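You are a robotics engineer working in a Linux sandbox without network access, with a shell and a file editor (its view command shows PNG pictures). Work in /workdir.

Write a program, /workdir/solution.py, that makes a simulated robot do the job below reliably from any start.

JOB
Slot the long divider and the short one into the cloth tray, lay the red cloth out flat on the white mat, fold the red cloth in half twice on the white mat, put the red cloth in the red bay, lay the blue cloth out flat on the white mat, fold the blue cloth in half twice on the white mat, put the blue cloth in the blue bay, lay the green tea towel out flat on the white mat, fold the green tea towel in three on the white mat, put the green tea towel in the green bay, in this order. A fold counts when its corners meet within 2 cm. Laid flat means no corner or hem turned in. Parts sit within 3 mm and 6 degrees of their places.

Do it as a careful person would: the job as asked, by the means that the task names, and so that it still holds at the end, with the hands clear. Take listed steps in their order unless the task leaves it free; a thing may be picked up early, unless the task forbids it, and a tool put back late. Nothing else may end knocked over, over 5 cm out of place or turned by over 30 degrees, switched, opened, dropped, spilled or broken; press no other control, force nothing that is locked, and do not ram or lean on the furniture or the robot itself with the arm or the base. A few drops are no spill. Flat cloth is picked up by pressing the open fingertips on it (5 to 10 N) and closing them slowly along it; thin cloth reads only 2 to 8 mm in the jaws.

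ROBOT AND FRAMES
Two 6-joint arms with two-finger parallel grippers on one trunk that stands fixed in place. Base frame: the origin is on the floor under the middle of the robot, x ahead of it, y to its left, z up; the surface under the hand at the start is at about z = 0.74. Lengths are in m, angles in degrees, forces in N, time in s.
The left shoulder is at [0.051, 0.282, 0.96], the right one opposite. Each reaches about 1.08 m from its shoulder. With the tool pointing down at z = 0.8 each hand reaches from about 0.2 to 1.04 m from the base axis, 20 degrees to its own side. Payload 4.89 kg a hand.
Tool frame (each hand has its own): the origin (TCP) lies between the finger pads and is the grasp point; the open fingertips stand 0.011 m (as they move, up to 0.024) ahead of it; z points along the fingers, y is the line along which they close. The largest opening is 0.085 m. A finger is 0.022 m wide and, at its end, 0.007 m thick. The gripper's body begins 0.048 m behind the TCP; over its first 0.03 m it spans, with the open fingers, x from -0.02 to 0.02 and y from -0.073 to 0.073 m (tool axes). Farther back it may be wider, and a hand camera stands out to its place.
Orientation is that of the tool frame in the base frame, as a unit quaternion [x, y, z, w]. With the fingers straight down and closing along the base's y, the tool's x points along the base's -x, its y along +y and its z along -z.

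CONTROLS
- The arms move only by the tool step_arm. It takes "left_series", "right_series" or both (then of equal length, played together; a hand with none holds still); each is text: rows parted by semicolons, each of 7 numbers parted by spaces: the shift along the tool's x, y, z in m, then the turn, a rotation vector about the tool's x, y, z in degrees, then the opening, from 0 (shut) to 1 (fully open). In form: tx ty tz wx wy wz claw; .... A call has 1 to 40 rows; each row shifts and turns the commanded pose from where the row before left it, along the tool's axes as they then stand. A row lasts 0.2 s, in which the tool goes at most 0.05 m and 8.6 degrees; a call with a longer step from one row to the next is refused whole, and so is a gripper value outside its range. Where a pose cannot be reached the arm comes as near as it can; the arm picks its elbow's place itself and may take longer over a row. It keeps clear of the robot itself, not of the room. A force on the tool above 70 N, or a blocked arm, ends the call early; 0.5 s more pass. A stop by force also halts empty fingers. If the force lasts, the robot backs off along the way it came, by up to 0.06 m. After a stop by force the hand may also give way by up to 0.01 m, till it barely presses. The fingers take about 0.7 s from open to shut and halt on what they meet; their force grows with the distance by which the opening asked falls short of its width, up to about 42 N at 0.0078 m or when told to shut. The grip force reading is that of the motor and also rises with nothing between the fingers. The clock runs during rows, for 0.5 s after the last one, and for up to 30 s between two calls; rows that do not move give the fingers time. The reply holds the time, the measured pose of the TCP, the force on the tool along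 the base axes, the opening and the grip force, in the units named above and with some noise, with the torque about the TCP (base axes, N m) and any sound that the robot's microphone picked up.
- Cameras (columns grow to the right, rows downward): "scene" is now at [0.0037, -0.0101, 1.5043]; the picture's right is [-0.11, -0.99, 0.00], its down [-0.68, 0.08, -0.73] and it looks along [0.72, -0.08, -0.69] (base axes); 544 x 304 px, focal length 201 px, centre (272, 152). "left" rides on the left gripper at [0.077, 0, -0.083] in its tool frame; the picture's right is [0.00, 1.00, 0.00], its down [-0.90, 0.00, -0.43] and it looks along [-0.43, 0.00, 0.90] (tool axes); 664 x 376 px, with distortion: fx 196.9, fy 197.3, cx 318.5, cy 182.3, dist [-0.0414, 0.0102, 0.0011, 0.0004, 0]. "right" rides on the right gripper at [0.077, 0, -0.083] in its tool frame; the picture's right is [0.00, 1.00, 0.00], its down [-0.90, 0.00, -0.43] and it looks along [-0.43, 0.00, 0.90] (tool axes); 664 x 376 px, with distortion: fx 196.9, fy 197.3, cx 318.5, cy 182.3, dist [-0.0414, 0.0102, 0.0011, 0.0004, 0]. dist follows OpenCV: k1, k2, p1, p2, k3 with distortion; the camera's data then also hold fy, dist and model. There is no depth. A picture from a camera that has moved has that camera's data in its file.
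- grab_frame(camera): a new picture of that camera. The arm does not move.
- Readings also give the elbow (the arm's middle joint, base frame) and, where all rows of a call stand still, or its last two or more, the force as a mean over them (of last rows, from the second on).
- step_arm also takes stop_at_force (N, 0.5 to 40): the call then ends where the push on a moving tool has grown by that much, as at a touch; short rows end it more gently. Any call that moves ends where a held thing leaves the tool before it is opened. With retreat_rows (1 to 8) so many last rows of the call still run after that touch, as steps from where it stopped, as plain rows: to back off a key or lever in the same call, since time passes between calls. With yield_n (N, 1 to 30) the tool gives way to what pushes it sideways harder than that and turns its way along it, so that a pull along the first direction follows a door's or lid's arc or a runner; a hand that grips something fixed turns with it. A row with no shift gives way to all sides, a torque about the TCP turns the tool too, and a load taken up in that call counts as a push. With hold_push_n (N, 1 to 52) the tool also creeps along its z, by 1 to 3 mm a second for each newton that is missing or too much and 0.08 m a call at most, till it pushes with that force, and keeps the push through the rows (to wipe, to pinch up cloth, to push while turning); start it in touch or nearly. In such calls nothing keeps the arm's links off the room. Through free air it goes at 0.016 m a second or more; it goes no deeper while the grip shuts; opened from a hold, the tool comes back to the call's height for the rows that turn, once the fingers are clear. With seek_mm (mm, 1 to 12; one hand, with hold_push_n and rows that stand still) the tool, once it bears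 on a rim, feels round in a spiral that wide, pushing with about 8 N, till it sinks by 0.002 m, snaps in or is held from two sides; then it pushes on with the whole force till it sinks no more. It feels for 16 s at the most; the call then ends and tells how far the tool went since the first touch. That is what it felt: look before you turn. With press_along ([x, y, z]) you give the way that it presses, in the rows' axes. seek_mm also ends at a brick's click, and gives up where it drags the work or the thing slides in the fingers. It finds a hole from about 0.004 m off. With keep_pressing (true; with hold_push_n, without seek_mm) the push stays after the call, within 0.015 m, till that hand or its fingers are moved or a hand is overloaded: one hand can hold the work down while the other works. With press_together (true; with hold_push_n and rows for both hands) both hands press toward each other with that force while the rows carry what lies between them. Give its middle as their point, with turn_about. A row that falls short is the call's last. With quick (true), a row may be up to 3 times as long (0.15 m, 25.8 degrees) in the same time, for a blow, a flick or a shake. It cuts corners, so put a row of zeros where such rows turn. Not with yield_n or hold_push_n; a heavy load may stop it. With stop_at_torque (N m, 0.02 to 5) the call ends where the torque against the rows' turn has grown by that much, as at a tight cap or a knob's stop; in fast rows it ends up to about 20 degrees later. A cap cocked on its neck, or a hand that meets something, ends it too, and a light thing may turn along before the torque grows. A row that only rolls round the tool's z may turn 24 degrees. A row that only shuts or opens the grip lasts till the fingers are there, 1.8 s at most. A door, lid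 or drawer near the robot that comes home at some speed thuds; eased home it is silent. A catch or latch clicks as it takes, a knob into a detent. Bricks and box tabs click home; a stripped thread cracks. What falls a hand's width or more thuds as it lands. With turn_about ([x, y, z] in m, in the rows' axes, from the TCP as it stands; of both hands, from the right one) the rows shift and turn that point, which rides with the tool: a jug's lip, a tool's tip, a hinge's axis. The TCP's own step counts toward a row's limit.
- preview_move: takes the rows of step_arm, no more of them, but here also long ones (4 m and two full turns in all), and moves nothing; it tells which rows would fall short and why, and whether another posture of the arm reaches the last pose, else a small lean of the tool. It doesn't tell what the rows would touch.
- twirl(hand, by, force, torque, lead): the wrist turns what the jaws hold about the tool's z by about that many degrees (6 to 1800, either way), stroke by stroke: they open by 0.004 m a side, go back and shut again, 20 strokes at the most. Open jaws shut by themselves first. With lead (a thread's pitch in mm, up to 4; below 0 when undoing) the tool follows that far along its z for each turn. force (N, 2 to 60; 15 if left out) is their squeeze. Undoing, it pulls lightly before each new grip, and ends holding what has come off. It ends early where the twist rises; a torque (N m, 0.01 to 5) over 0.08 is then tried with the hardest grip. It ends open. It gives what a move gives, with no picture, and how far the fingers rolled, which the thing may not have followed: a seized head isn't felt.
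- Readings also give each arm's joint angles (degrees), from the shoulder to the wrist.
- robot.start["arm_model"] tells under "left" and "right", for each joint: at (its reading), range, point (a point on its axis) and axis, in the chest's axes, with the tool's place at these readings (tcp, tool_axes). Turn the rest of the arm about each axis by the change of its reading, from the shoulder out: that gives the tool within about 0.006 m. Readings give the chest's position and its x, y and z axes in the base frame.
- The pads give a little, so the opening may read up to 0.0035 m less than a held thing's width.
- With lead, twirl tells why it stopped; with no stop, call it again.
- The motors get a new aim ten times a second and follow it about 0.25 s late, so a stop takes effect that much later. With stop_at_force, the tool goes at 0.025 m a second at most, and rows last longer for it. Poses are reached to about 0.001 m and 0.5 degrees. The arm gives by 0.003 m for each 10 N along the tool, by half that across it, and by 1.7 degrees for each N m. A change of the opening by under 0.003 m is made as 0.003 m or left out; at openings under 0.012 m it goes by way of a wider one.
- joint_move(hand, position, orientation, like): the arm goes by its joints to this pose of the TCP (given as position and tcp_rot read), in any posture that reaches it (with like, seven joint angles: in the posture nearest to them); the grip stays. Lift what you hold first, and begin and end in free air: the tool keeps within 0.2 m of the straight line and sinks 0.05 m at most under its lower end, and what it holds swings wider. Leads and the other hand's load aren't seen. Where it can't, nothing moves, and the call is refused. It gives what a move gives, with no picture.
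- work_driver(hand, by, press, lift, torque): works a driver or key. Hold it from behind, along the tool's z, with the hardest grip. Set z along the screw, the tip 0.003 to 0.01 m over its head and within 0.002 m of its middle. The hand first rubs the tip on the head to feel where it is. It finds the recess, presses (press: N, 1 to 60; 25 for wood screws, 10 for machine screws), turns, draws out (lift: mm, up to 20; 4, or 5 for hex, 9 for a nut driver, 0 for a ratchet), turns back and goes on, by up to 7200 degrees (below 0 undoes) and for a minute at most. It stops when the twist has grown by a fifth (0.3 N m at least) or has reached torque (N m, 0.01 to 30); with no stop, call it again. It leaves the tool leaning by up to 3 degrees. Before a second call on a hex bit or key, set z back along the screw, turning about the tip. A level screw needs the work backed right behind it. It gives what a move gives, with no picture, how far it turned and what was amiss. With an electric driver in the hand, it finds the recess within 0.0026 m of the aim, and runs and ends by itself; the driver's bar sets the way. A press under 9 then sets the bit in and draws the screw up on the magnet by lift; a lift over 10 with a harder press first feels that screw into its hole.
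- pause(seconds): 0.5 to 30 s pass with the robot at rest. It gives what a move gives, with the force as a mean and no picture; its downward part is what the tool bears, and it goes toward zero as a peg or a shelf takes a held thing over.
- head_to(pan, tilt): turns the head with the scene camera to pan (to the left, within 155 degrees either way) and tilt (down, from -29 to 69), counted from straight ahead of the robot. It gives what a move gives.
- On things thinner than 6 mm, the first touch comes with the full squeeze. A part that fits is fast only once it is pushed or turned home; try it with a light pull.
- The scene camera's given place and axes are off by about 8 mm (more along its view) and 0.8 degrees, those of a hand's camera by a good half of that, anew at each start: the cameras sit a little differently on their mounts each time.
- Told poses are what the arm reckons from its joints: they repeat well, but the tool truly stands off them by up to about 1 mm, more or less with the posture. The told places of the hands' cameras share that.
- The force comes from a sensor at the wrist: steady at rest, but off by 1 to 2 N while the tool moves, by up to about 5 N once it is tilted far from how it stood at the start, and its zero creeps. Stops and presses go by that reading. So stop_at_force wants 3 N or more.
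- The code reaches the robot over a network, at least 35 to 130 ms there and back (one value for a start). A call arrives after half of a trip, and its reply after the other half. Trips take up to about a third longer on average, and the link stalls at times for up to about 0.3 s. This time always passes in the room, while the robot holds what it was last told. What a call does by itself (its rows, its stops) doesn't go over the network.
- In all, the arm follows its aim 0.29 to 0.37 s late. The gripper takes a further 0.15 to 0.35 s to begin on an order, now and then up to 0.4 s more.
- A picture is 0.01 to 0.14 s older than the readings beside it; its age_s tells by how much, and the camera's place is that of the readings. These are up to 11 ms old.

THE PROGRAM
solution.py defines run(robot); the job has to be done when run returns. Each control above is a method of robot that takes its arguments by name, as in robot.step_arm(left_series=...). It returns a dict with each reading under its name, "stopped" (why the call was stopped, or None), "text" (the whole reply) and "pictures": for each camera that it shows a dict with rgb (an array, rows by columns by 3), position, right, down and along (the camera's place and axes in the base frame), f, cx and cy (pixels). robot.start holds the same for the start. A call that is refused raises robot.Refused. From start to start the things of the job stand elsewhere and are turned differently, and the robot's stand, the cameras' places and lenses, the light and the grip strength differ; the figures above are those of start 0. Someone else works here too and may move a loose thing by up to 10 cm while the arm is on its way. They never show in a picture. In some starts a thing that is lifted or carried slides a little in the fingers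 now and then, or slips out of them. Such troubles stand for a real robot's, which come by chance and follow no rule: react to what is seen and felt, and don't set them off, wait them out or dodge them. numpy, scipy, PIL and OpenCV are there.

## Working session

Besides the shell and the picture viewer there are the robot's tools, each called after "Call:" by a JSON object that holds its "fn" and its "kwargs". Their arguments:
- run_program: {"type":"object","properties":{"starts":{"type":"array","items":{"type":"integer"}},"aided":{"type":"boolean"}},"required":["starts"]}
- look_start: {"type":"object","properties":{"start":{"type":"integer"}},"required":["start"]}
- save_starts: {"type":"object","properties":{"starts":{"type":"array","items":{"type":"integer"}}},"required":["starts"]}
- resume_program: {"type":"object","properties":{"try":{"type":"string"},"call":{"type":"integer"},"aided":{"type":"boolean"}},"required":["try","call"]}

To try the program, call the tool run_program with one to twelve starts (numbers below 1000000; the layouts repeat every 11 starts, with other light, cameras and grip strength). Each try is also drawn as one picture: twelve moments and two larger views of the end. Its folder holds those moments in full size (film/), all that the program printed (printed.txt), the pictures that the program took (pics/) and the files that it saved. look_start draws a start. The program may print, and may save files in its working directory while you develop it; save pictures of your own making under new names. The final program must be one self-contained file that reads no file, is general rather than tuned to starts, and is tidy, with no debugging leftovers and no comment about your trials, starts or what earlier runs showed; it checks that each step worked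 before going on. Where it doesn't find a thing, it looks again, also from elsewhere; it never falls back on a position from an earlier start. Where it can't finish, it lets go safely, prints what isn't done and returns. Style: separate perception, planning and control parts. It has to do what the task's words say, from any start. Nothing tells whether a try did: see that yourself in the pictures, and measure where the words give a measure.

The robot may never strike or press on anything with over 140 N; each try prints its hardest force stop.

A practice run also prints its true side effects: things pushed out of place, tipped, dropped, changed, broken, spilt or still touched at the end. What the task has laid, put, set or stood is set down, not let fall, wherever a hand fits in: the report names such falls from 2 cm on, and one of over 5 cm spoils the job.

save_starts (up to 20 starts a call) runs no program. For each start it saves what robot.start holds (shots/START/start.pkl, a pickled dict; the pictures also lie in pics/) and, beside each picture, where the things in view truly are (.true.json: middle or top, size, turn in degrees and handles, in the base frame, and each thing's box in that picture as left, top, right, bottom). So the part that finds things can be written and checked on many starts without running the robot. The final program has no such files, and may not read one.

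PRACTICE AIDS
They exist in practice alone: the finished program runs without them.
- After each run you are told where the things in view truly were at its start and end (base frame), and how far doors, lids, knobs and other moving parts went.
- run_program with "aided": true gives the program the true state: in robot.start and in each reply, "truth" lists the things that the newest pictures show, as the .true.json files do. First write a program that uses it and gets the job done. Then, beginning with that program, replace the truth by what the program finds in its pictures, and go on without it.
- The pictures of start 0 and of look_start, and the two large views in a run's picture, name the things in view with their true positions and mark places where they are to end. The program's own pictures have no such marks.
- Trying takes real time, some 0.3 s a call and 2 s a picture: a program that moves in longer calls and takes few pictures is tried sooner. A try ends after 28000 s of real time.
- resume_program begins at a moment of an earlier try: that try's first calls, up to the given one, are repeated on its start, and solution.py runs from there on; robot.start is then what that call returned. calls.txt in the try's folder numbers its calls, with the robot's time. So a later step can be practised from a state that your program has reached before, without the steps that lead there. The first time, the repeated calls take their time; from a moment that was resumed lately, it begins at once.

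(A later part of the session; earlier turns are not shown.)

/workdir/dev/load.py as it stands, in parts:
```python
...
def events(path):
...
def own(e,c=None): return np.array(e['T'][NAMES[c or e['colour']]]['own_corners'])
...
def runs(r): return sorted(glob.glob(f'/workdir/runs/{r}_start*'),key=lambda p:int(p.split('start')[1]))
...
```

View /workdir/v/a.png

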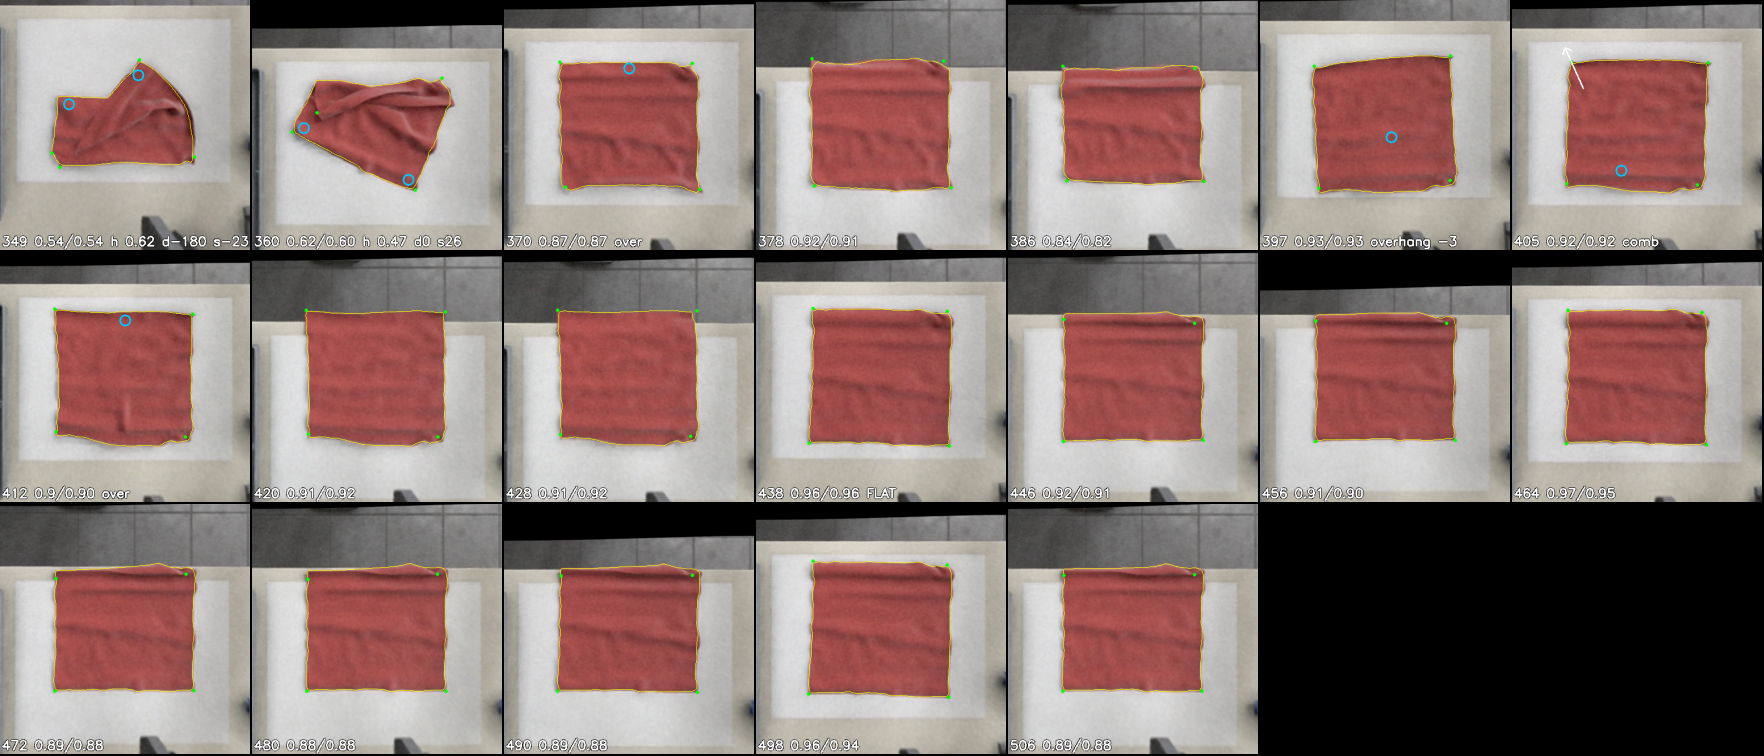

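```bash
cd /workdir; cat dev/p3c_moves.py; ls runs/048_start25 | grep -v -E '^(g|d)[0-9]'; grep -i -h 'hardest' runs/048_start25/*.txt | tail -2
```

```text
# --- Moves with cloth ----------------------------------------------------------------

COMB_CLAW = 0.14        # fingertips that were quite shut would pick the cloth up


def nearest_leg(points, place):
    """The index of the point that comes next for something at this place on the way through the points."""
    misses = [length(place - a) + length(b - place) - length(b - a) for a, b in zip(points, points[1:])]
    return int(np.argmin(misses)) + 1 if misses and min(misses) < 0.01 else 0


@dataclass
class Step:
    """Where the hands that hold a cloth are: their middle, the fingertips' height and how far they have turned."""
    middle: np.ndarray
    z: float
    spin: float = 0.0


@dataclass
class Course:
    """The steps up to where a cloth hangs and the steps down from there."""
    cost: float
    rise: list
    fall: list


@dataclass
class Move:
    """A hold with the poses in which the hands pinch it and the course along which they take it."""
    hold: Hold
    rig: "Rig"
    course: Course
    cost: float


@dataclass
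class Comb:
    """One hand holds a cloth down while the other one's shut fingertips sweep along the stroke, just above the table."""
    spots: dict
    sweeper: str
    stroke: np.ndarray


@dataclass
class Slide:
    """One or both hands press on a cloth with open fingers and take it through these poses, till its middle is at end."""
    path: list
    end: np.ndarray


class Rig:
    """The hands that hold a cloth, moved as one."""

    def __init__(self, reach, spots):
        self.reach, self.spots = reach, spots
        self.middle = np.mean([pose.p[:2] for pose in spots.values()], axis=0)
        self.span = 2 * length(next(iter(spots.values())).p[:2] - self.middle)

    def widened(self, span):
        return Rig(self.reach, {side: spot.shifted(at_height(unit(spot.p[:2] - self.middle) * (span - self.span) / 2, 0))
                                for side, spot in self.spots.items()})

    def attitude(self, side, step):
        return turn(UP, step.spin) @ self.spots[side].R

    def poses(self, step):
        """The hands' poses, leant where they must be, or None if the arms cannot take them."""
        poses = {}
        for side, spot in self.spots.items():
            xy = step.middle + turn(UP, step.spin)[:2, :2] @ (spot.p[:2] - self.middle)
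            pose = Pose(at_height(xy, step.z), self.attitude(side, step))
            for _ in range(2):
                pose = pose and self.reach.lean(side, Pose(at_height(xy, step.z + touch_height(pose.R)), pose.R), 0.008)
            if pose is None:
                return None
            poses[side] = pose
        return poses if len(poses) == 1 or self.reach.apart(poses) > 0.018 else None

    def path(self, steps):
        """The poses for a list of steps, or None if one cannot be taken or a wrist would overturn."""
        path, last = [], None
        for step in steps:
            poses = self.poses(step)
            if poses is None:
                return None
            rolls = np.array([self.reach.arms[s].posture(p).wrist_roll for s, p in poses.items()])
            if last is not None and abs(rolls - last).max() > 120:
                return None
            path.append(poses)
            last = rolls
        return path


def carried(start, goal, z, spin):
    """Steps at one height from one place to another while turning."""
    count = max(2, int(abs(spin) / 20) + 1, int(length(goal - start) / 0.08) + 1)
    return [Step(start + (goal - start) * k / count, z, spin * k / count) for k in range(1, count + 1)]


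class ClothPlanner:
    """Chooses how the hands pinch a hold and along which course they take it."""

    def __init__(self, reach, bench):
        self.reach, self.bench = reach, bench

    def place_for(self, cloth):
        """Where on the mat a cloth is best worked: drawn to the left where the left arm would else have far to go."""
        room = (self.bench.mat_size[1] - cloth.size[0]) / 2 - 0.008
        return self.bench.mat + np.clip(-0.15 - self.bench.mat[1], 0, room) * heading(self.bench.yaw + 90)[:2]

    def pinch_poses(self, side, place, hold):
        """(cost, pose, posture) for pinching up the ridge of a hold at one of its places, the best first."""
        found, z = [], self.bench.height_at(place)
        for skew, flip, pitch in itertools.product((0, 12, -12, 24, -24), (0, 180), (0, 10, -10, 20, -20, 30, -30, 40, -40)):
            R = tool_down(bearing(hold.ridge) + skew + flip, pitch)
            pose = Pose(at_height(place, z + touch_height(R, hold.pinch.claw)), R)
            if self.reach.fits(side, pose) and self.reach.fits(side, pose.backed(0.05)):
                posture = self.reach.arms[side].posture(pose)
                found.append(((skew / 25) ** 2 + (pitch / 35) ** 2 + (posture.wrist_roll / 400) ** 2, pose, posture))
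        return sorted(found, key=lambda option: option[0])

    def pinch_choices(self, hold, sides):
        """(cost, poses, wrist rolls) for the given hands at the places of a hold, the best first."""
        places = dict(zip(sides, hold.places))
        options = [self.pinch_poses(side, place, hold)[:36] for side, place in places.items()]
        choices = []
        for both in itertools.product(*options):
            if len(both) == 1 or gap_between(both[0][2], both[1][2]) > 0.025:
                choices.append((sum(o[0] for o in both), dict(zip(places, (o[1] for o in both))),
                                np.array([o[2].wrist_roll for o in both])))
        return sorted(choices, key=lambda choice: choice[0])

    def fit(self, hold, courses, tries=3, leeway=50.0):
        """The cheapest Move along one of these courses, or None; leaning a hand by leeway at the end costs 1."""
        best = None
        for sides in itertools.permutations(SIDES, len(hold.places)):
            choices = self.pinch_choices(hold, sides)
            for course in sorted(courses, key=lambda course: course.cost):
                last = course.fall[-1]
                for pinch_cost, spots, _ in [c for c in choices if abs(c[2] + last.spin).max() < 175][:tries]:
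                    if best and course.cost + pinch_cost >= best.cost:
                        break
                    rig = Rig(self.reach, spots)
                    path = rig.path(course.fall[::-1]) and rig.path(course.rise + course.fall)
                    if path:
                        leaning = max(p.angle_to(Pose(p.p, rig.attitude(s, last))) for s, p in path[-1].items())
                        total = course.cost + pinch_cost + (leaning / leeway) ** 2
                        if best is None or total < best.cost:
                            best = Move(hold, rig, course, total)
        return best

    def widest(self, move, span):
        """The rig of a move widened as far towards this span as its course allows."""
        rigs = (move.rig.widened(trial) for trial in np.arange(span, move.rig.span, -0.025))
        return next((rig for rig in rigs if rig.path(move.course.rise[-1:] + move.course.fall)), move.rig)

    def laying(self, hold, body, centre, draws):
        """Courses that lift a cloth, turn it and draw it down round this centre; draws gives the cost of each bearing.

        Drawn away from the robot, it is pulled up over the table's edge, which strips open what is tucked under.
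        """
        bench, z, hang, both = self.bench, self.bench.mat_z, hold.drop - 0.01, len(hold.places) == 2
        top = z + hang + 0.03
        over = np.array([np.clip(body[0], bench.edge_x + 0.08, bench.mat[0]), body[1]])
        over = (over + hold.middle) / 2 if over[0] < hold.middle[0] else over
        rise = [Step(hold.middle + (over - hold.middle) * k ** 2, z + (top - z) * k) for k in (0.15, 0.4, 0.7, 1.0)]
        for (draw, cost), aside in itertools.product(draws.items(), (0.0, 0.04)):
            spin, ahead = wrap(bench.yaw + draw - bearing(hold.outward)), heading(bench.yaw + draw)[:2]
            stripped = both and abs(draw) <= 30
            end = centre + [0, aside] + ahead * (hold.drop / 2 - 0.018)
            start = end - ahead * ((end[0] - bench.edge_x + 0.06) / ahead[0] if stripped else hang + 0.07 * both)
            tray_side = min(start[1], end[1]) - 0.12 * abs(ahead[0])
            start, end = (place + [0, max(0.0, bench.mat[1] - 0.17 - tray_side)] for place in (start, end))
            down, run, knee = (0.07, 0.15, 0.08) if stripped else (-0.012, 0.03 + 0.07 * both, 0.028)
            fall = [Step(start, z + hang - down, spin)]
            fall += [Step(place, height, spin) for place, height in zip(np.linspace(start + ahead * run, end - 0.04 * ahead, 4),
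                                                                        np.linspace(z + hang - knee, z + 0.022, 4))]
            if abs(spin) < 150 or not both:
                yield Course(cost + 10 * aside + (spin / 150) ** 2, rise,
                             carried(over, start, top, spin) + fall + [Step(end, z + 0.009, spin)])

    def pressing_poses(self, side, place, yaws, tilts):
        """(cost, pose, posture) for nearly shut fingertips on a place, the best first; yaws gives the cost of each bearing."""
        found = []
        for (yaw, cost), tilt in itertools.product(yaws.items(), tilts):
            R = tilted(yaw, tilt)
            pose = Pose(at_height(place, self.bench.height_at(place) + touch_height(R, COMB_CLAW)), R)
            if self.reach.fits(side, pose) and self.reach.fits(side, pose.backed(0.05)):
                posture = self.reach.arms[side].posture(pose)
                found.append((cost + (length(tilt) / 25) ** 2 + (posture.wrist_roll / 300) ** 2, pose, posture))
        return sorted(found, key=lambda option: option[0])[:24]

    def combing(self, outline, flaw):
        """The Comb that sweeps outwards over a flaw, or None."""
        out, options = flaw.outward, []
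        start = flaw.at - max(flaw.depth + 0.03, 0.07 * (flaw.kind == "hem")) * out
        stroke = at_height(np.maximum(flaw.at + (flaw.depth + 0.012) * out, [0, self.bench.mat[1] - 0.18]) - start, 0)
        across = {bearing(out) + flip + skew: (skew / 40) ** 2 for flip in (90, -90) for skew in (0, 20, -20, 45, -45)}
        for (pinner, sweeper), away in itertools.product(itertools.permutations(SIDES), (0.16, 0.13, 0.1)):
            if outline.covers(start - (away + 0.015) * out):
                far = {side: unit(start - self.reach.arms[side].base[:2]) for side in SIDES}
                pins = self.pressing_poses(pinner, start - away * out, dict.fromkeys(range(0, 360, 45), 0.0),
                                           [0 * out, 18 * out, 30 * out, 20 * far[pinner], 35 * far[pinner]])
                sweeps = self.pressing_poses(sweeper, start, across, [0 * out, -15 * out, 15 * far[sweeper], 30 * far[sweeper]])
                options += [(0.4 * pin[0] + sweep[0], {pinner: pin[1], sweeper: sweep[1]}, sweeper) for sweep in sweeps
                            if self.reach.fits(sweeper, sweep[1].shifted(stroke))
                            for pin in pins if gap_between(pin[2], sweep[2]) > 0.025]
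        for _, spots, sweeper in sorted(options, key=lambda option: option[0])[:200]:
            swept = [{**spots, sweeper: spots[sweeper].shifted(share * stroke)} for share in (0.5, 1.0)]
            if all(self.reach.apart(poses) > 0.025 for poses in swept + [{s: pose.backed(0.06) for s, pose in swept[1].items()}]):
                return Comb(spots, sweeper, stroke)
        return None

    def tracks(self, side, steps, offset, attitudes):
        """(cost, poses, postures) for each attitude in which a hand can go through the steps, offset from their middle."""
        for cost, R in attitudes:
            poses = [Pose(at_height(step.middle, step.z + touch_height(R, 1.0)) + turn(UP, step.spin) @ offset, turn(UP, step.spin) @ R)
                     for step in steps]
            if all(self.reach.fits(side, pose) for pose in poses):
                postures = [self.reach.arms[side].posture(pose) for pose in poses]
                rolls = np.array([posture.wrist_roll for posture in postures])
                if abs(np.diff(rolls)).max() < 120:
                    yield cost + abs(rolls).max() / 600 + length((poses[0].p - self.reach.arms[side].base)[:2]), poses, postures

    def sliding(self, place, corners, steps, layers=1, along=None):
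        """The Slide from a place through the steps, or None. The fingers open along the cloth or this bearing;
        a long cloth takes a hand on each half."""
        sizes, z = side_lengths(corners), self.bench.height_at(place) + LAYER * (layers - 1)
        steps = [Step(step.middle, z, step.spin) for step in [Step(place, z)] + steps]
        either = along is None and np.ptp(sizes) < 0.05
        along = long_bearing(corners) if along is None else along
        if sizes.max() < 0.29:
            attitudes = [(abs(skew) / 20, tool_down(along + yaw + skew))
                         for yaw in ((90, -90, 0, 180) if either else (90, -90)) for skew in (0, 15, -15)]
            options = [(cost, {side: poses}) for side in SIDES for cost, poses, _ in self.tracks(side, steps, 0 * UP, attitudes)]
        else:
            attitudes = [((wrap(yaw, 180) / 100) ** 2 + (pitch / 35) ** 2, tool_down(along + yaw, pitch))
                         for yaw in range(0, 360, 30) for pitch in (0, 15, -15, 30, -30)]
            options = [(left[0] + right[0], {"left": left[1], "right": right[1]})
                       for offset in np.outer((0.1, -0.1), heading(along))
                       for left, right in itertools.product(self.tracks("left", steps, offset, attitudes),
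                                                            self.tracks("right", steps, -offset, attitudes))
                       if all(gap_between(*both) > 0.025 for both in zip(left[2][::-1], right[2][::-1]))]
        if not options:
            return None
        _, tracks = min(options, key=lambda option: option[0])
        return Slide([dict(zip(tracks, poses)) for poses in zip(*tracks.values())], steps[-1].middle)

    def askew(self, corners, cloth):
        """The least turn that squares a cloth with the mat, its long side along the mat's."""
        return wrap(self.bench.yaw + 90 - long_bearing(corners), 90 if cloth.square else 180)

    def free_of_tray(self, corners, place):
        """The place, drawn to the left till a cloth can turn there."""
        return np.maximum(place, [0, self.bench.mat[1] - 0.17 + length(corners[2] - corners[0]) / 2])

    def shifting(self, corners, centre, spin):
        """The Slide that takes a cloth to this centre while turning it, or None."""
        middle = corners.mean(axis=0)
        if abs(spin) < 25:
            return self.sliding(middle, corners, carried(middle, centre, 0.0, spin))
        free = self.free_of_tray(corners, centre)
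        return self.sliding(middle, corners, carried(middle, free, 0.0, spin - np.clip(spin, -20, 20)) + [Step(centre, 0.0, spin)])

    def overhanging(self, corners, cloth, flaw):
        """The Slide that takes a flaw out over the table's edge and back, or None; only a square cloth bears turning."""
        bench, middle = self.bench, corners.mean(axis=0)
        facing = wrap(bench.yaw + 180 - bearing(flaw.outward))
        spin = np.sign(facing) * max(0.0, abs(facing) - 20 * (flaw.kind == "corner")) * cloth.square
        if abs(facing - spin) > 60:
            return None
        place, spun = middle - 0.025 * flaw.outward, turn(UP, spin)[:2, :2]
        inside = bench.mat + [0.02, 0] + spun @ (place - middle)
        tip = spun @ (flaw.at - flaw.depth * flaw.outward - place)
        outside = np.array([max(bench.edge_x - 0.035 - tip[0], bench.edge_x + 0.055), inside[1]])
        last = spin + self.askew((corners - middle) @ spun.T, cloth)
        home = self.place_for(cloth) + turn(UP, last)[:2, :2] @ (place - middle)
        steps = carried(place, inside, 0.0, spin) + [Step(outside, 0.0, spin), Step(inside, 0.0, spin), Step(home, 0.0, last)]
        return self.sliding(place, corners, steps)

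    def presenting(self, corners, shape, jut):
        """The Slide that brings the first side of a cloth out over the table's edge by jut, or None."""
        middle, half = corners.mean(axis=0), (corners[1] - corners[0]) / 2
        outward = corners[0] + half - middle
        least = wrap(self.bench.yaw + 180 - bearing(outward * length(outward) - left_of(half) * length(half)))
        back = 0.022 * shape.lopsided
        place, slides = middle - back * unit(outward), []
        goal = np.array([self.bench.edge_x - jut + length(outward) + back, middle[1]])
        if abs(least) > 45:
            goal = self.free_of_tray(corners, goal + [0, np.clip(-0.05 - middle[1], -0.04, 0.055) * (shape.layers == 2)])
        for spin in [least] + [least - 360 * np.sign(least)] * int(abs(least) > 135):
            turned = np.array([max(goal[0] + 0.035, place[0] - 0.03), goal[1]])
            steps = carried(place, turned, 0.0, spin - np.clip(spin, -25, 25)) if abs(spin) > 25 else []
            slides.append(self.sliding(place, corners, steps + [Step(goal, 0.0, spin)], shape.layers + shape.lopsided,
                                       bearing(half) if shape.lopsided else None))
        return next(filter(None, slides), None)

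    def parting(self, outline, other, park):
        """(Move, pin) for one hand to take another cloth off towards park while the other holds this one down, or None."""
        bench, grips, pins = self.bench, other.inner(0.02), outline.inner(0.018)
        gaps = np.array([length(place - outline.nearest(place)) for place in grips])
        place = grips[np.argmin(abs(gaps - 0.045) + 0.1 * np.linalg.norm(grips - outline.centre, axis=1))]
        away = unit(park - outline.nearest(place))
        goal = place + away * max(0.13, (park - place) @ away)
        hold = Hold("corner", (place,), -away, 0.1, CORNER_PINCH)
        course = Course(0.0, [Step(place + 0.06 * away, bench.mat_z + 0.06)],
                        carried(place + 0.06 * away, goal, bench.mat_z + 0.14, 0.0) + [Step(goal, bench.mat_z + 0.045)])
        for apart, side in itertools.product((0.13, 0.16, 0.2), SIDES):
            pin = pins[np.argmin(abs(np.linalg.norm(pins - place, axis=1) - apart) + 0.3 * (pins - place) @ away)]
            holding = self.pressing_poses(other_side(side), pin, dict.fromkeys(range(0, 360, 45), 0.0), [0 * away, 20 * away])
            for (_, spot, posture), (_, pose, held) in itertools.product(self.pinch_poses(side, place, hold)[:20], holding):
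                rig = Rig(self.reach, {side: spot})
                path = gap_between(posture, held) > 0.025 and rig.path(course.rise + course.fall)
                if path and all(self.reach.apart({**poses, other_side(side): pose}) > 0.02 for poses in path):
                    return Move(hold, rig, course, 0.0), {other_side(side): pose}
        return None

    def over_tray(self, outline, tray):
        """A pose of the right hand over that part of a cloth on the tray which lies farthest from walls and dividers, or None."""
        places = outline.inner(0.02)
        x, y, _ = (tray.inverse() @ np.c_[places, np.zeros(len(places))]).T
        free = np.minimum.reduce([abs(x), abs(np.maximum(abs(x), abs(y)) - TRAY_HALF), np.where(x < 0, abs(y), 1.0)])
        place = at_height(places[np.argmax(free)], tray.p[2] + 0.1)
        poses = [Pose(place, tilted(yaw, tilt)) for tilt in ((0, 0), (0, -12), (12, -12), (12, -24)) for yaw in (0, 45, -45, 90, -90)]
        return next((pose for pose in poses if all(self.reach.fits("right", pose.raised(up)) for up in (0.0, -0.08))), None)
calls.txt
events.pkl
film
film.png
log.txt
pics
printed.txt
solution.py
```

```bash
cd /workdir; cat dev/p4_ctl.py dev/p4b_mover.py; cat /tmp/t55.py
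```

```text
# ======================================================================================
# Control
# ======================================================================================

ROW_SHIFT, ROW_TURN, ROW_TIME, MAX_ROWS = 0.048, 8.4, 0.2, 40
ARM_STIFFNESS = 3300.0      # N for each m that the tool is pressed down


def claws(sides, claw):
    """The leg of a move that brings the fingers of these hands to an opening."""
    return {side + "_claw": claw for side in sides}


class Hands:
    """The two arms: turns poses into rows, plays them and keeps the newest readings."""

    def __init__(self, robot):
        self.robot = robot
        self.state = dict(robot.start)
        self.claw = {s: min(1.0, self.opening(s) / MAX_OPENING) for s in SIDES}
        self.mount = {s: None for s in SIDES}

    def pose(self, side):
        return Pose(np.array(self.state[side + "_position"], float),
                    Rotation.from_quat(self.state[side + "_tcp_rot"]).as_matrix())

    def poses(self):
        return {side: self.pose(side) for side in SIDES}

    def opening(self, side):
        return float(self.state[side + "_opening"])

    def force(self, side):
        return np.array(self.state[side + "_force"], float)

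    def torque(self, side):
        return np.array(self.state[side + "_ft_torque"], float)

    def call(self, control, **arguments):
        try:
            reply = getattr(self.robot, control)(**arguments)
        except self.robot.Refused as refusal:
            raise Setback(f"the robot refused a move: {refusal}") from None
        self.state.update(reply)
        return reply

    def look(self, camera):
        return Picture(self.call("grab_frame", camera=camera)["pictures"][camera], self.mount.get(camera))

    def wait(self, seconds):
        self.call("pause", seconds=seconds)

    def play(self, tracks, **options):
        """Plays, for each hand, a list of (pose, claw) with one entry a row; returns why it stopped, or None."""
        rows = {}
        for side, track in tracks.items():
            here, rows[side] = self.pose(side), []
            for pose, claw in track:
                step = here.inverse() @ pose
                spin = Rotation.from_matrix(step.R).as_rotvec(degrees=True)
                rows[side].append(" ".join(f"{v:.5f}" for v in (*step.p, *spin, np.clip(claw, 0, 1))))
                here = pose
        count = len(next(iter(rows.values())))
        for first in range(0, count, MAX_ROWS):
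            series = {side + "_series": "; ".join(r[first:first + MAX_ROWS]) for side, r in rows.items()}
            reply = self.call("step_arm", **series, **options)
            for side, track in tracks.items():
                self.claw[side] = track[min(first + MAX_ROWS, count) - 1][1]
            if reply["stopped"]:
                return reply["stopped"]
        return None

    def move(self, *legs, **options):
        """Moves through legs; each is a dict of a pose and a claw ("left", "left_claw", ...), "speed" or "rows"."""
        sides = [s for s in SIDES if any(s in leg or s + "_claw" in leg for leg in legs)]
        here = {s: (self.pose(s), self.claw[s]) for s in sides}
        tracks = {s: [] for s in sides}
        stride = 2.9 if options.get("quick") else 1.0
        for leg in legs:
            goal = {s: (leg.get(s, here[s][0]), leg.get(s + "_claw", here[s][1])) for s in sides}
            shift = min(ROW_SHIFT * stride, leg.get("speed", 1.0) * ROW_TIME)
            count = max(leg.get("rows", 1), *(int(np.ceil(max(
                length(goal[s][0].p - here[s][0].p) / shift,
                here[s][0].angle_to(goal[s][0]) / (ROW_TURN * stride)))) for s in sides))
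            for s in sides:
                (a, claw_a), (b, claw_b) = here[s], goal[s]
                tracks[s] += [(a.towards(b, k / count), claw_a + (claw_b - claw_a) * k / count)
                              for k in range(1, count + 1)]
            here = goal
        return self.play(tracks, **options)

    def nudge(self, steps, **options):
        """Plays, for each hand, rows of (shift in the base frame, claw), counted from the commanded pose."""
        tracks = {}
        for side, rows in steps.items():
            shifts = np.cumsum([shift for shift, _ in rows], axis=0)
            tracks[side] = [(self.pose(side).shifted(shift), claw) for shift, (_, claw) in zip(shifts, rows)]
        return self.play(tracks, **options)


class Mover:
    """Planned motion of the hands through free air."""

    def __init__(self, hands, reach):
        self.hands, self.reach = hands, reach

    def legs(self, goal, start=None, **extra):
        points = self.reach.route(start or self.hands.poses(), goal)
        if points is None:
            raise Setback("there is no free way for the hands")
        return [dict(point, **extra) for point in points]

    def go(self, goal, settle=False, **extra):
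        stopped = self.hands.move(*self.legs(goal, **extra), *[dict(rows=2)] * settle)
        if stopped:
            raise Setback(f"a move was cut short: {stopped}")

    def rest(self, *sides):
        self.go({side: self.reach.rest_pose(side) for side in sides})

    def look_at(self, side, target, bearings, **how):
        """A list with a picture of the target from this hand, or an empty one if it has no place to look from."""
        pose = self.reach.viewpoint(side, target, bearings, self.hands.pose(other_side(side)), **how)
        if pose is None:
            return []
        self.go({side: pose}, settle=True, **{side + "_claw": 1.0})
        return [self.hands.look(side)]

    def touch(self, spots, claw, slack=0.0):
        """Brings the fingertips down on their spots, whose height may be off by slack; returns how hard each hand then presses."""
        hands, still = self.hands, np.zeros(3)
        above = {s: self.reach.lean(s, pose.backed(0.05).raised(0.04), 0.004) or pose.backed(0.05) for s, pose in spots.items()}
        if len(spots) == 1:
            self.rest(other_side(*spots))
        hands.move(*self.legs(above, **claws(spots, claw)), {s: p.backed(0.05) for s, p in spots.items()},
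                   dict({s: p.raised(0.012 + slack) for s, p in spots.items()}, speed=0.12), dict(rows=4))
        zero = {s: hands.force(s)[2] for s in spots}
        sink = {s: spots[s].p - hands.pose(s).p + (slack + 0.0001) * UP for s in spots}
        for _ in range(5 + int(2000 * slack)):
            hands.nudge({s: [(0.7 * sink[s], claw), (0.3 * sink[s], claw)] + [(still, claw)] * 3 for s in spots})
            push = {s: hands.force(s)[2] - zero[s] for s in spots}
            sink = {s: -0.001 * UP * (push[s] < 1.0) for s in spots}
            if min(push.values()) >= 1.0:
                break
        return push


def mat_views(hands, mover, bench):
    """Pictures of the mat from several sides and heights, for each hand."""
    reach, views = mover.reach, {side: [] for side in SIDES}
    mover.rest("left")
    for side in SIDES[::-1]:
        base = reach.arms[side].base[:2]
        out = unit(bench.mat - base)
        radius = min(length(bench.mat - base) - 0.02, 0.82)
        for yaw, height, tilt, back, aside in ((-115, 0.30, 0, 0, 0), (-45, 0.13, 0, 0, -0.12), (-20, 0.15, 0, 0, 0.12),
                                               (20, 0.26, 28, 0.1, 0), (115, 0.2, 0, 0, 0)):
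            place = at_height(base + (radius - back) * out + [0, aside], bench.mat_z + height)
            pose = reach.lean(side, Pose(place, tilted(reach.outward(side, place) + yaw, tilt * out)))
            if pose:
                mover.go({side: pose}, settle=True, **{side + "_claw": 1.0})
                views[side].append(hands.look(side))
        mover.rest(side)
    return views


def survey(hands, mover):
    """Finds the mat from high above, then calibrates the hands' cameras on it; returns the Bench."""
    for aside in (None, 0.0, -0.12, 0.12):
        if aside is not None:
            mover.go({side: Pose(np.array([0.55, aside + y, 1.1]), tool_down(0)) for side, y in zip(SIDES, (0.15, -0.2))})
        bench = find_mat([hands.look(side) for side in SIDES])
        if bench is None:
            continue
        mover.reach.wall_y = bench.mat[1] - WALL_FROM_MAT
        mounts, bench, misfit = calibrate(mat_views(hands, mover, bench), bench)
        if misfit < 0.001:
            hands.mount = mounts
            mover.reach.wall_y = bench.mat[1] - WALL_FROM_MAT
            return bench
    raise Setback("the white mat was not found")
exec(open('/workdir/dev/load.py').read())
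mm=lambda v:np.round(np.asarray(v)*1000).astype(int).tolist()
for stage in ('fold1','fold2'):
 out=[]
 for run in sys.argv[1:]:
  for f in runs(run):
    E=events(f)
    for i,e in enumerate(E):
        if e['ev']=='scoop' and e['ok'] and e['colour']!='green' and e['stage']==stage:
            a=[x for x in E[i:] if x['ev']=='view']
            if not a: continue
            c=own(a[0]); pre=[x for x in E[:i] if x['ev']=='view'][-1]; c0=own(pre); ch=own([x for x in E[i:] if x['ev']=='held'][0])
            top=c0[:,0]<np.sort(c0[:,0])[1]+1e-6; s=''
            if stage=='fold1':
                for sg in(1,-1):
                    side=(c0[:,1]-c0[:,1].mean())*sg>0; T=np.flatnonzero(side&top)[0]; B=np.flatnonzero(side&~top)[0]
                    s+=f" | Bscoop {mm((ch-c0)[B,:2])} Bfold {mm((c-ch)[B,:2])} T-B0 {mm(c[T,:2]-c0[B,:2])} T-B {mm((c[T]-c[B])[:2])}"
            else:
                s+=f" far moved {mm((c-c0)[~top,:2])} near-far0 {mm(c[top,:2]-c0[~top,:2].mean(0))} gaps near {mm(np.diff(c0[top],axis=0)[0])} {mm(np.diff(ch[top],axis=0)[0])} {mm(np.diff(c[top],axis=0)[0])} far {mm(np.diff(c0[~top],axis=0)[0])} {mm(np.diff(c[~top],axis=0)[0])}"
            out.append((''.join(k for k in ('AB' if stage=='fold1' else 'AC') if e['var'].get(k)).ljust(2),f[-2:],e['colour'][0],s.replace(',','')))
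 for o in sorted(out): print(*o)
```

```bash
cd /workdir; python3 /tmp/t55.py 048 | cut -c1-200 | grep '^A'; tail -3 runs/048_start25/printed.txt; grep -n -i 'hard\|70' runs/048_start25/calls.txt | head -5
```

```text
A  22 b  | Bscoop [0 0] Bfold [-5 4] T-B0 [13 -5] T-B [18 -9] | Bscoop [0 0] Bfold [5 3] T-B0 [0 -14] T-B [-5 -17]
A  25 r  | Bscoop [0 0] Bfold [3 -1] T-B0 [-5 -2] T-B [-8 -1] | Bscoop [0 0] Bfold [-5 -5] T-B0 [0 4] T-B [5 9]
A  26 r  | Bscoop [0 0] Bfold [5 -1] T-B0 [-5 1] T-B [-10 2] | Bscoop [0 0] Bfold [0 -1] T-B0 [-2 0] T-B [-2 1]
A  35 b  | Bscoop [0 0] Bfold [-2 6] T-B0 [1 1] T-B [3 -5] | Bscoop [1 0] Bfold [7 4] T-B0 [5 -2] T-B [-3 -6]
A  35 r  | Bscoop [0 0] Bfold [-5 0] T-B0 [-4 -1] T-B [1 -1] | Bscoop [-1 -1] Bfold [2 3] T-B0 [-9 3] T-B [-10 1]
A  36 r  | Bscoop [0 0] Bfold [7 -2] T-B0 [10 5] T-B [3 7] | Bscoop [0 -1] Bfold [-4 -3] T-B0 [4 -5] T-B [8 -1]
A  40 r  | Bscoop [0 0] Bfold [2 2] T-B0 [0 4] T-B [-2 2] | Bscoop [0 0] Bfold [3 1] T-B0 [1 -7] T-B [-2 -8]
AB 24 r  | Bscoop [0 0] Bfold [12 -1] T-B0 [7 6] T-B [-5 7] | Bscoop [0 0] Bfold [-4 -1] T-B0 [3 0] T-B [7 1]
AB 27 r  | Bscoop [-2 2] Bfold [7 -3] T-B0 [15 -1] T-B [10 0] | Bscoop [-1 0] Bfold [-5 -3] T-B0 [8 7] T-B [14 10]
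AB 30 b  | Bscoop [0 0] Bfold [4 2] T-B0 [-2 4] T-B [-6 2] | Bscoop [0 -1] Bfold [0 0] T-B0 [-1 0] T-B [-1 1]
AB 31 b  | Bscoop [0 0] Bfold [2 1] T-B0 [6 2] T-B [4 1] | Bscoop [0 0] Bfold [-4 -2] T-B0 [2 1] T-B [6 3]
AB 31 r  | Bscoop [0 0] Bfold [2 5] T-B0 [1 6] T-B [-1 1] | Bscoop [0 0] Bfold [-4 0] T-B0 [-3 3] T-B [1 3]
AB 32 b  | Bscoop [-3 5] Bfold [0 1] T-B0 [17 -1] T-B [20 -7] | Bscoop [1 6] Bfold [3 1] T-B0 [4 0] T-B [0 -7]
AB 32 r  | Bscoop [0 0] Bfold [7 5] T-B0 [2 9] T-B [-5 4] | Bscoop [0 0] Bfold [1 1] T-B0 [5 -3] T-B [4 -4]
A  22 b  far moved [[7 5] [8 3]] near-far0 [[-8 -14] [14 -4]] gaps near [-15 5 -1] [-17 7 7] [22 10 -2] far [-9 -18 0] [-8 -20 0]
A  24 r  far moved [[-4 -5] [-5 -4]] near-far0 [[7 2] [11 -2]] gaps near [1 -7 2] [-4 -6 3] [4 -4 -2] far [5 4 -3] [4 5 0]
A  26 r  far moved [[-6 4] [-5 4]] near-far0 [[-3 2] [0 2]] gaps near [-1 0 6] [-1 0 2] [3 0 -6] far [0 7 6] [1 7 5]
A  30 b  far moved [[1 4] [0 3]] near-far0 [[10 0] [15 2]] gaps near [-3 0 4] [-5 1 2] [5 2 -4] far [2 6 5] [1 5 1]
A  31 b  far moved [[-13 -7] [-13 -8]] near-far0 [[1 9] [1 4]] gaps near [-6 -7 11] [1 -3 1] [0 -5 -7] far [-1 4 -2] [-1 3 -2]
A  31 r  far moved [[-7 4] [-7 0]] near-far0 [[-2 -3] [-5 -3]] gaps near [-1 -1 11] [1 0 0] [-3 0 -7] far [-1 4 -2] [-1 0 -1]
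A  35 b  far moved [[-7 -3] [-7 -3]] near-far0 [[-5 -1] [-3 6]] gaps near [-4 7 -3] [-2 7 2] [2 6 1] far [-5 1 2] [-5 1 2]
A  35 r  far moved [[-2 -5] [-1 -2]] near-far0 [[-4 -6] [-3 1]] gaps near [-1 9 7] [3 11 1] [1 6 -7] far [-2 -1 0] [-1 2 1]
AC 25 r  far moved [[-11 3] [-12 2]] near-far0 [[1 -3] [4 -1]] gaps near [-9 4 0] [-7 5 2] [3 2 -1] far [2 -8 -1] [1 -9 -2]
AC 27 r  far moved [[2 7] [3 5]] near-far0 [[1 9] [-1 -7]] gaps near [4 -14 22] [6 -17 -3] [-2 -16 -13] far [3 -10 7] [4 -12 3]
AC 32 b  far moved [[-7 5] [-8 4]] near-far0 [[12 -6] [1 -5]] gaps near [8 0 0] [8 3 -3] [-11 1 2] far [-5 -20 -7] [-6 -21 -3]
AC 32 r  far moved [[14 -3] [13 -3]] near-far0 [[21 2] [25 -1]] gaps near [-5 -4 3] [-5 -2 3] [4 -2 -3] far [2 5 0] [1 5 1]
AC 36 r  far moved [[6 3] [5 4]] near-far0 [[6 -2] [5 7]] gaps near [2 10 -7] [0 12 0] [-1 9 7] far [3 -2 1] [2 -1 1]
AC 40 r  far moved [[-5 -11] [-4 -7]] near-far0 [[5 -3] [-2 -2]] gaps near [9 -1 -5] [7 -1 -5] [-7 1 8] far [1 3 12] [2 7 5]
70:70 155.0 s step_arm
170:170 369.2 s step_arm
171:171 370.4 s step_arm
251:251 570.3 s step_arm
270:270 620.0 s step_arm
```

```bash
cd /workdir; cat /tmp/t56.py; python3 /tmp/t56.py | cut -c1-150 | awk 'NR<=140' | head -120
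```

```text
exec(open('/tmp/t54.py').read().split('R={}')[0])
def feats(o):
    q=near_side_first(o.quad()); l=local(o,q,.008,.025); b=near_side_first(o.box()); s=side_lengths(l); sb=side_lengths(b)
    notch=[length(p-o.nearest(p)) for p in b]
    return f"box {mm(sb[:2])} sides {mm(s)} diag {mm(length(l[0]-l[2])-length(l[1]-l[3]))} notch {mm(notch)}".replace(',','')
for stage,layers in (('1',1),('2',2)):
 out=[]
 for run in ('040','048'):
  for f in runs(run):
    E=events(f)
    for i,e in enumerate(E):
        if e['ev']=='scoop' and e['ok'] and e['colour']!='green' and e['layers']==layers and (e.get('stage')=='fold'+stage or run=='040' and e['rows']==7):
            a=[x for x in E[i:] if x['ev']=='view']
            if not a: continue
            c=own(a[0]); D=np.linalg.norm(c[:,None,:2]-c[None,:,:2],axis=2); D3=np.linalg.norm(c[:,None]-c[None],axis=2)
            out.append((mm(D[D<0.1].max()),mm(D3[D<0.1].max()),run,f[-2:],e['colour'][0],feats(O(a[0]['points']))))
 print(stage)
 for o in sorted(out)[::-1]:
    if o[2]=='048' or o[0]>18: print(*o)
1
30 30 048 33 r box [252 192] sides [208 125 247 168] diag -17 notch [51 61 7 4]
22 24 040 30 b box [247 130] sides [244 130 244 122] diag -1 notch [6 4 5 9]
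21 22 048 32 b box [254 128] sides [250 115 248 128] diag 5 notch [3 7 11 11]
21 21 040 19 b box [249 127] sides [250 122 239 125] diag -5 notch [5 7 10 7]
20 23 040 23 b box [247 126] sides [246 122 241 121] diag 2 notch [6 5 6 9]
20 20 048 22 b box [251 126] sides [237 122 249 115] diag -10 notch [16 7 7 11]
19 21 040 15 b box [250 125] sides [249 122 245 120] diag 4 notch [5 5 5 4]
19 20 040 14 r box [246 124] sides [246 119 238 120] diag 2 notch [6 6 6 8]
17 20 048 27 r box [247 127] sides [246 126 242 121] diag 1 notch [4 2 8 8]
13 16 048 36 b box [251 123] sides [251 121 245 122] diag 2 notch [3 4 8 9]
12 22 048 22 r box [249 125] sides [249 124 243 117] diag 2 notch [9 5 3 6]
12 13 048 30 r box [247 122] sides [246 117 245 118] diag -1 notch [5 6 4 5]
10 14 048 25 r box [248 126] sides [247 120 243 120] diag 4 notch [7 6 8 6]
10 12 048 26 r box [247 124] sides [246 121 246 121] diag -1 notch [5 5 4 5]
10 11 048 35 r box [248 125] sides [246 121 245 124] diag 1 notch [3 6 5 6]
9 12 048 26 b box [249 127] sides [249 123 241 123] diag 6 notch [5 6 4 8]
9 9 048 24 r box [247 129] sides [247 126 242 119] diag -7 notch [11 4 6 8]
8 12 048 40 r box [247 123] sides [245 115 246 117] diag 6 notch [5 10 3 8]
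8 11 048 40 b box [251 125] sides [247 123 249 121] diag 2 notch [5 6 4 5]
8 11 048 36 r box [250 126] sides [250 124 241 123] diag -1 notch [5 4 4 8]
7 8 048 35 b box [249 126] sides [249 119 248 122] diag -2 notch [6 6 7 6]
7 7 048 31 b box [249 125] sides [248 114 247 124] diag 2 notch [4 10 8 3]
6 8 048 30 b box [247 126] sides [248 125 242 122] diag -4 notch [6 3 6 5]
6 6 048 32 r box [247 126] sides [247 123 242 121] diag -4 notch [5 4 5 4]
3 13 048 31 r box [249 128] sides [247 120 245 128] diag 4 notch [3 8 4 5]
2
34 35 048 22 b box [130 128] sides [125 127 120 122] diag 5 notch [3 9 11 14]
32 33 040 18 r box [127 127] sides [127 124 122 127] diag -2 notch [3 4 10 4]
29 30 040 19 b box [128 124] sides [127 122 125 121] diag 2 notch [4 4 9 5]
28 31 040 23 b box [125 127] sides [125 126 118 122] diag -4 notch [7 4 7 6]
26 26 048 32 b box [131 134] sides [123 133 129 123] diag -7 notch [15 8 4 10]
25 25 040 14 r box [129 125] sides [124 123 128 122] diag -7 notch [8 3 6 6]
23 24 048 31 b box [134 130] sides [123 125 129 126] diag 10 notch [5 13 13 5]
20 20 040 15 b box [127 124] sides [127 120 124 123] diag -4 notch [4 4 8 4]
19 21 048 27 r box [129 124] sides [124 122 125 119] diag 1 notch [6 9 8 3]
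19 21 040 14 b box [125 124] sides [125 119 122 124] diag 2 notch [3 7 5 3]
18 19 048 30 r box [124 123] sides [124 122 122 120] diag 2 notch [3 4 5 7]
18 18 048 25 r box [125 128] sides [122 118 123 127] diag 0 notch [5 5 10 7]
18 18 048 24 r box [128 123] sides [123 123 124 120] diag -5 notch [6 2 8 3]
15 17 048 30 b box [129 130] sides [126 127 125 129] diag 1 notch [5 5 6 10]
13 18 048 40 r box [125 128] sides [123 127 124 122] diag 0 notch [5 4 10 4]
13 14 048 32 r box [126 125] sides [125 123 124 123] diag -1 notch [4 3 5 3]
13 13 048 26 b box [129 126] sides [124 124 127 122] diag 4 notch [2 7 12 4]
11 11 048 35 b box [125 126] sides [122 119 123 127] diag 3 notch [4 9 6 4]
9 11 048 36 r box [124 125] sides [124 123 119 122] diag 1 notch [4 5 8 5]
9 10 048 22 r box [127 126] sides [125 124 125 122] diag 4 notch [4 5 5 5]
8 13 048 26 r box [126 125] sides [124 123 125 123] diag -2 notch [4 4 6 7]
8 10 048 40 b box [128 125] sides [125 122 125 123] diag 5 notch [3 7 7 6]
7 14 048 36 b box [126 126] sides [125 122 124 125] diag 0 notch [5 7 6 4]
7 11 048 31 r box [126 129] sides [125 119 123 129] diag 4 notch [3 7 5 9]
6 10 048 35 r box [125 124] sides [124 117 122 125] diag 0 notch [2 7 5 6]
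```

```bash
cd /workdir; cat > /tmp/t57.py <<'E'
exec(open('/workdir/dev/load.py').read())
mm=lambda v:np.round(np.asarray(v)*1000).astype(int).tolist()
out=[]
for run in ('040','041','048'):
  for f in runs(run):
    E=events(f); held={}
    for i,e in enumerate(E):
        if e['ev']=='scoop' and e['ok']: held[e['layers']]=e['held']
        if e['ev']=='scoop' and e['ok'] and e['colour']!='green' and e['layers']==4:
            pre=[x for x in E[:i] if x['ev']=='view'][-1]; b=[x for x in E[i:] if x['ev']=='bay']
            if not b or own(b[0]) is None: continue
            r=[]
            for x in (pre,b[0]):
                c=own(x); r+=[mm(np.linalg.norm(c[:,None,:2]-c[None,:,:2],axis=2).max()),mm(np.linalg.norm(c[:,None]-c[None],axis=2).max())]
            out.append((r[3],r,run,f.split('start')[1],e['colour'][0],dict(held),mm(np.sort(c[:,2])-0.744)))
for o in sorted(out,key=lambda o:-o[0]): print(*o[1:])
E
python3 /tmp/t57.py
```

```text
[13, 13, 79, 85] 040 119 r {1: [1.5, 1.5], 2: [2.5, 2.5], 4: [4.0]} [1, 1, 3, 33]
[32, 38, 39, 40] 048 22 b {1: [1.9, 1.9], 2: [2.4, 2.4], 4: [4.1]} [1, 1, 9, 11]
[34, 34, 32, 37] 040 118 r {1: [2.0, 2.3], 2: [2.3, 3.5], 4: [9.9]} [6, 7, 8, 32]
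[27, 28, 28, 31] 040 123 b {1: [2.0, 2.0], 2: [2.7, 2.7], 4: [4.0]} [6, 16, 19, 21]
[20, 30, 28, 28] 040 119 b {1: [1.5, 2.5], 2: [8.1, 3.1], 4: [4.3]} [7, 7, 9, 15]
[22, 29, 26, 26] 040 114 r {1: [2.0, 1.5], 2: [2.7, 2.5], 4: [4.0]} [7, 7, 9, 12]
[14, 27, 22, 25] 040 112 b {1: [1.6, 2.0], 2: [2.4, 2.8], 4: [4.4]} [1, 8, 12, 12]
[16, 40, 18, 25] 040 117 r {1: [1.9, 1.9], 2: [2.3, 2.3], 4: [4.2]} [2, 10, 20, 24]
[33, 36, 5, 25] 040 117 b {1: [1.5, 1.5], 2: [8.0, 2.7], 4: [7.2]} [1, 2, 14, 26]
[20, 24, 21, 22] 040 114 b {1: [1.5, 1.5], 2: [2.5, 2.7], 4: [4.7]} [1, 3, 6, 16]
[25, 26, 22, 22] 048 32 b {1: [1.6, 1.6], 2: [2.4, 2.4], 4: [3.6]} [1, 2, 6, 8]
[19, 20, 20, 20] 040 115 b {1: [2.0, 1.6], 2: [2.3, 2.9], 4: [4.3]} [1, 10, 11, 13]
[22, 22, 19, 20] 048 24 r {1: [2.0, 2.0], 2: [3.1, 2.3], 4: [3.5]} [2, 2, 5, 6]
[21, 21, 18, 20] 048 31 b {1: [3.6, 1.6], 2: [2.3, 2.3], 4: [4.0]} [3, 5, 9, 14]
[17, 17, 18, 19] 040 121 r {1: [1.5, 1.5], 2: [2.4, 2.4], 4: [3.6]} [1, 6, 7, 9]
[21, 21, 19, 19] 048 27 r {1: [2.1, 2.1], 2: [2.4, 2.4], 4: [3.8]} [2, 3, 3, 13]
[9, 19, 13, 18] 040 119 r {1: [1.5, 1.9], 2: [2.5, 2.5], 4: [4.0]} [1, 10, 13, 14]
[17, 18, 16, 17] 048 30 r {1: [1.7, 1.7], 2: [2.5, 2.5], 4: [3.9]} [2, 5, 8, 10]
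[17, 17, 15, 17] 048 30 b {1: [1.7, 1.7], 2: [2.5, 2.5], 4: [3.6]} [1, 2, 9, 13]
[9, 18, 14, 17] 048 40 b {1: [1.7, 2.0], 2: [2.4, 2.4], 4: [4.1]} [1, 3, 5, 11]
[16, 16, 11, 16] 040 112 r {1: [2.0, 2.0], 2: [2.4, 2.4], 4: [4.0]} [1, 3, 14, 16]
[6, 20, 14, 16] 040 123 r {1: [2.0, 2.0], 2: [2.7, 2.7], 4: [5.2]} [6, 6, 9, 13]
[17, 18, 16, 16] 048 25 r {1: [1.6, 2.0], 2: [2.4, 2.4], 4: [3.6]} [2, 3, 4, 5]
[12, 14, 16, 16] 048 26 b {1: [1.9, 1.5], 2: [2.3, 2.3], 4: [4.2]} [1, 3, 3, 5]
[16, 20, 11, 16] 048 40 r {1: [1.7, 1.7], 2: [2.4, 2.4], 4: [4.1]} [1, 6, 8, 15]
[7, 19, 9, 15] 048 36 b {1: [1.9, 1.7], 2: [2.4, 2.4], 4: [4.1]} [2, 8, 13, 17]
[16, 21, 12, 14] 040 113 r {1: [2.0, 2.0], 2: [2.7, 2.3], 4: [3.9]} [1, 5, 8, 10]
[11, 13, 13, 14] 040 113 b {1: [2.0, 2.0], 2: [2.7, 2.7], 4: [4.3]} [2, 3, 5, 9]
[9, 15, 14, 14] 048 22 r {1: [1.6, 1.6], 2: [2.4, 2.7], 4: [4.1]} [4, 7, 8, 9]
[12, 18, 11, 13] 048 26 r {1: [1.5, 1.5], 2: [2.3, 2.3], 4: [4.2]} [1, 6, 8, 13]
[11, 19, 10, 12] 040 115 r {1: [1.6, 2.0], 2: [2.3, 2.3], 4: [4.0]} [1, 2, 4, 10]
[10, 20, 6, 12] 040 121 b {1: [1.5, 2.1], 2: [2.4, 2.4], 4: [3.9]} [2, 4, 12, 13]
[15, 18, 12, 12] 040 130 r {1: [1.7, 2.0], 2: [2.5, 2.5], 4: [3.9]} [6, 8, 9, 14]
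[18, 24, 10, 12] 040 130 b {1: [1.7, 1.7], 2: [2.5, 2.5], 4: [3.9]} [1, 3, 7, 13]
[14, 14, 11, 12] 048 32 r {1: [1.6, 1.6], 2: [2.4, 2.4], 4: [4.0]} [3, 3, 8, 12]
[14, 20, 5, 11] 040 118 b {1: [2.0, 1.7], 2: [2.9, 2.9], 4: [4.3]} [1, 2, 7, 12]
[7, 12, 7, 10] 048 31 r {1: [1.6, 1.6], 2: [2.3, 2.3], 4: [4.0]} [1, 2, 3, 10]
[8, 13, 7, 10] 048 35 r {1: [1.6, 1.6], 2: [2.3, 3.2], 4: [3.9]} [7, 8, 9, 16]
[9, 13, 8, 9] 048 35 b {1: [2.1, 1.6], 2: [2.3, 2.8], 4: [3.9]} [1, 3, 5, 6]
[8, 15, 9, 9] 048 36 r {1: [1.9, 1.9], 2: [2.9, 2.4], 4: [4.1]} [1, 2, 3, 7]
```

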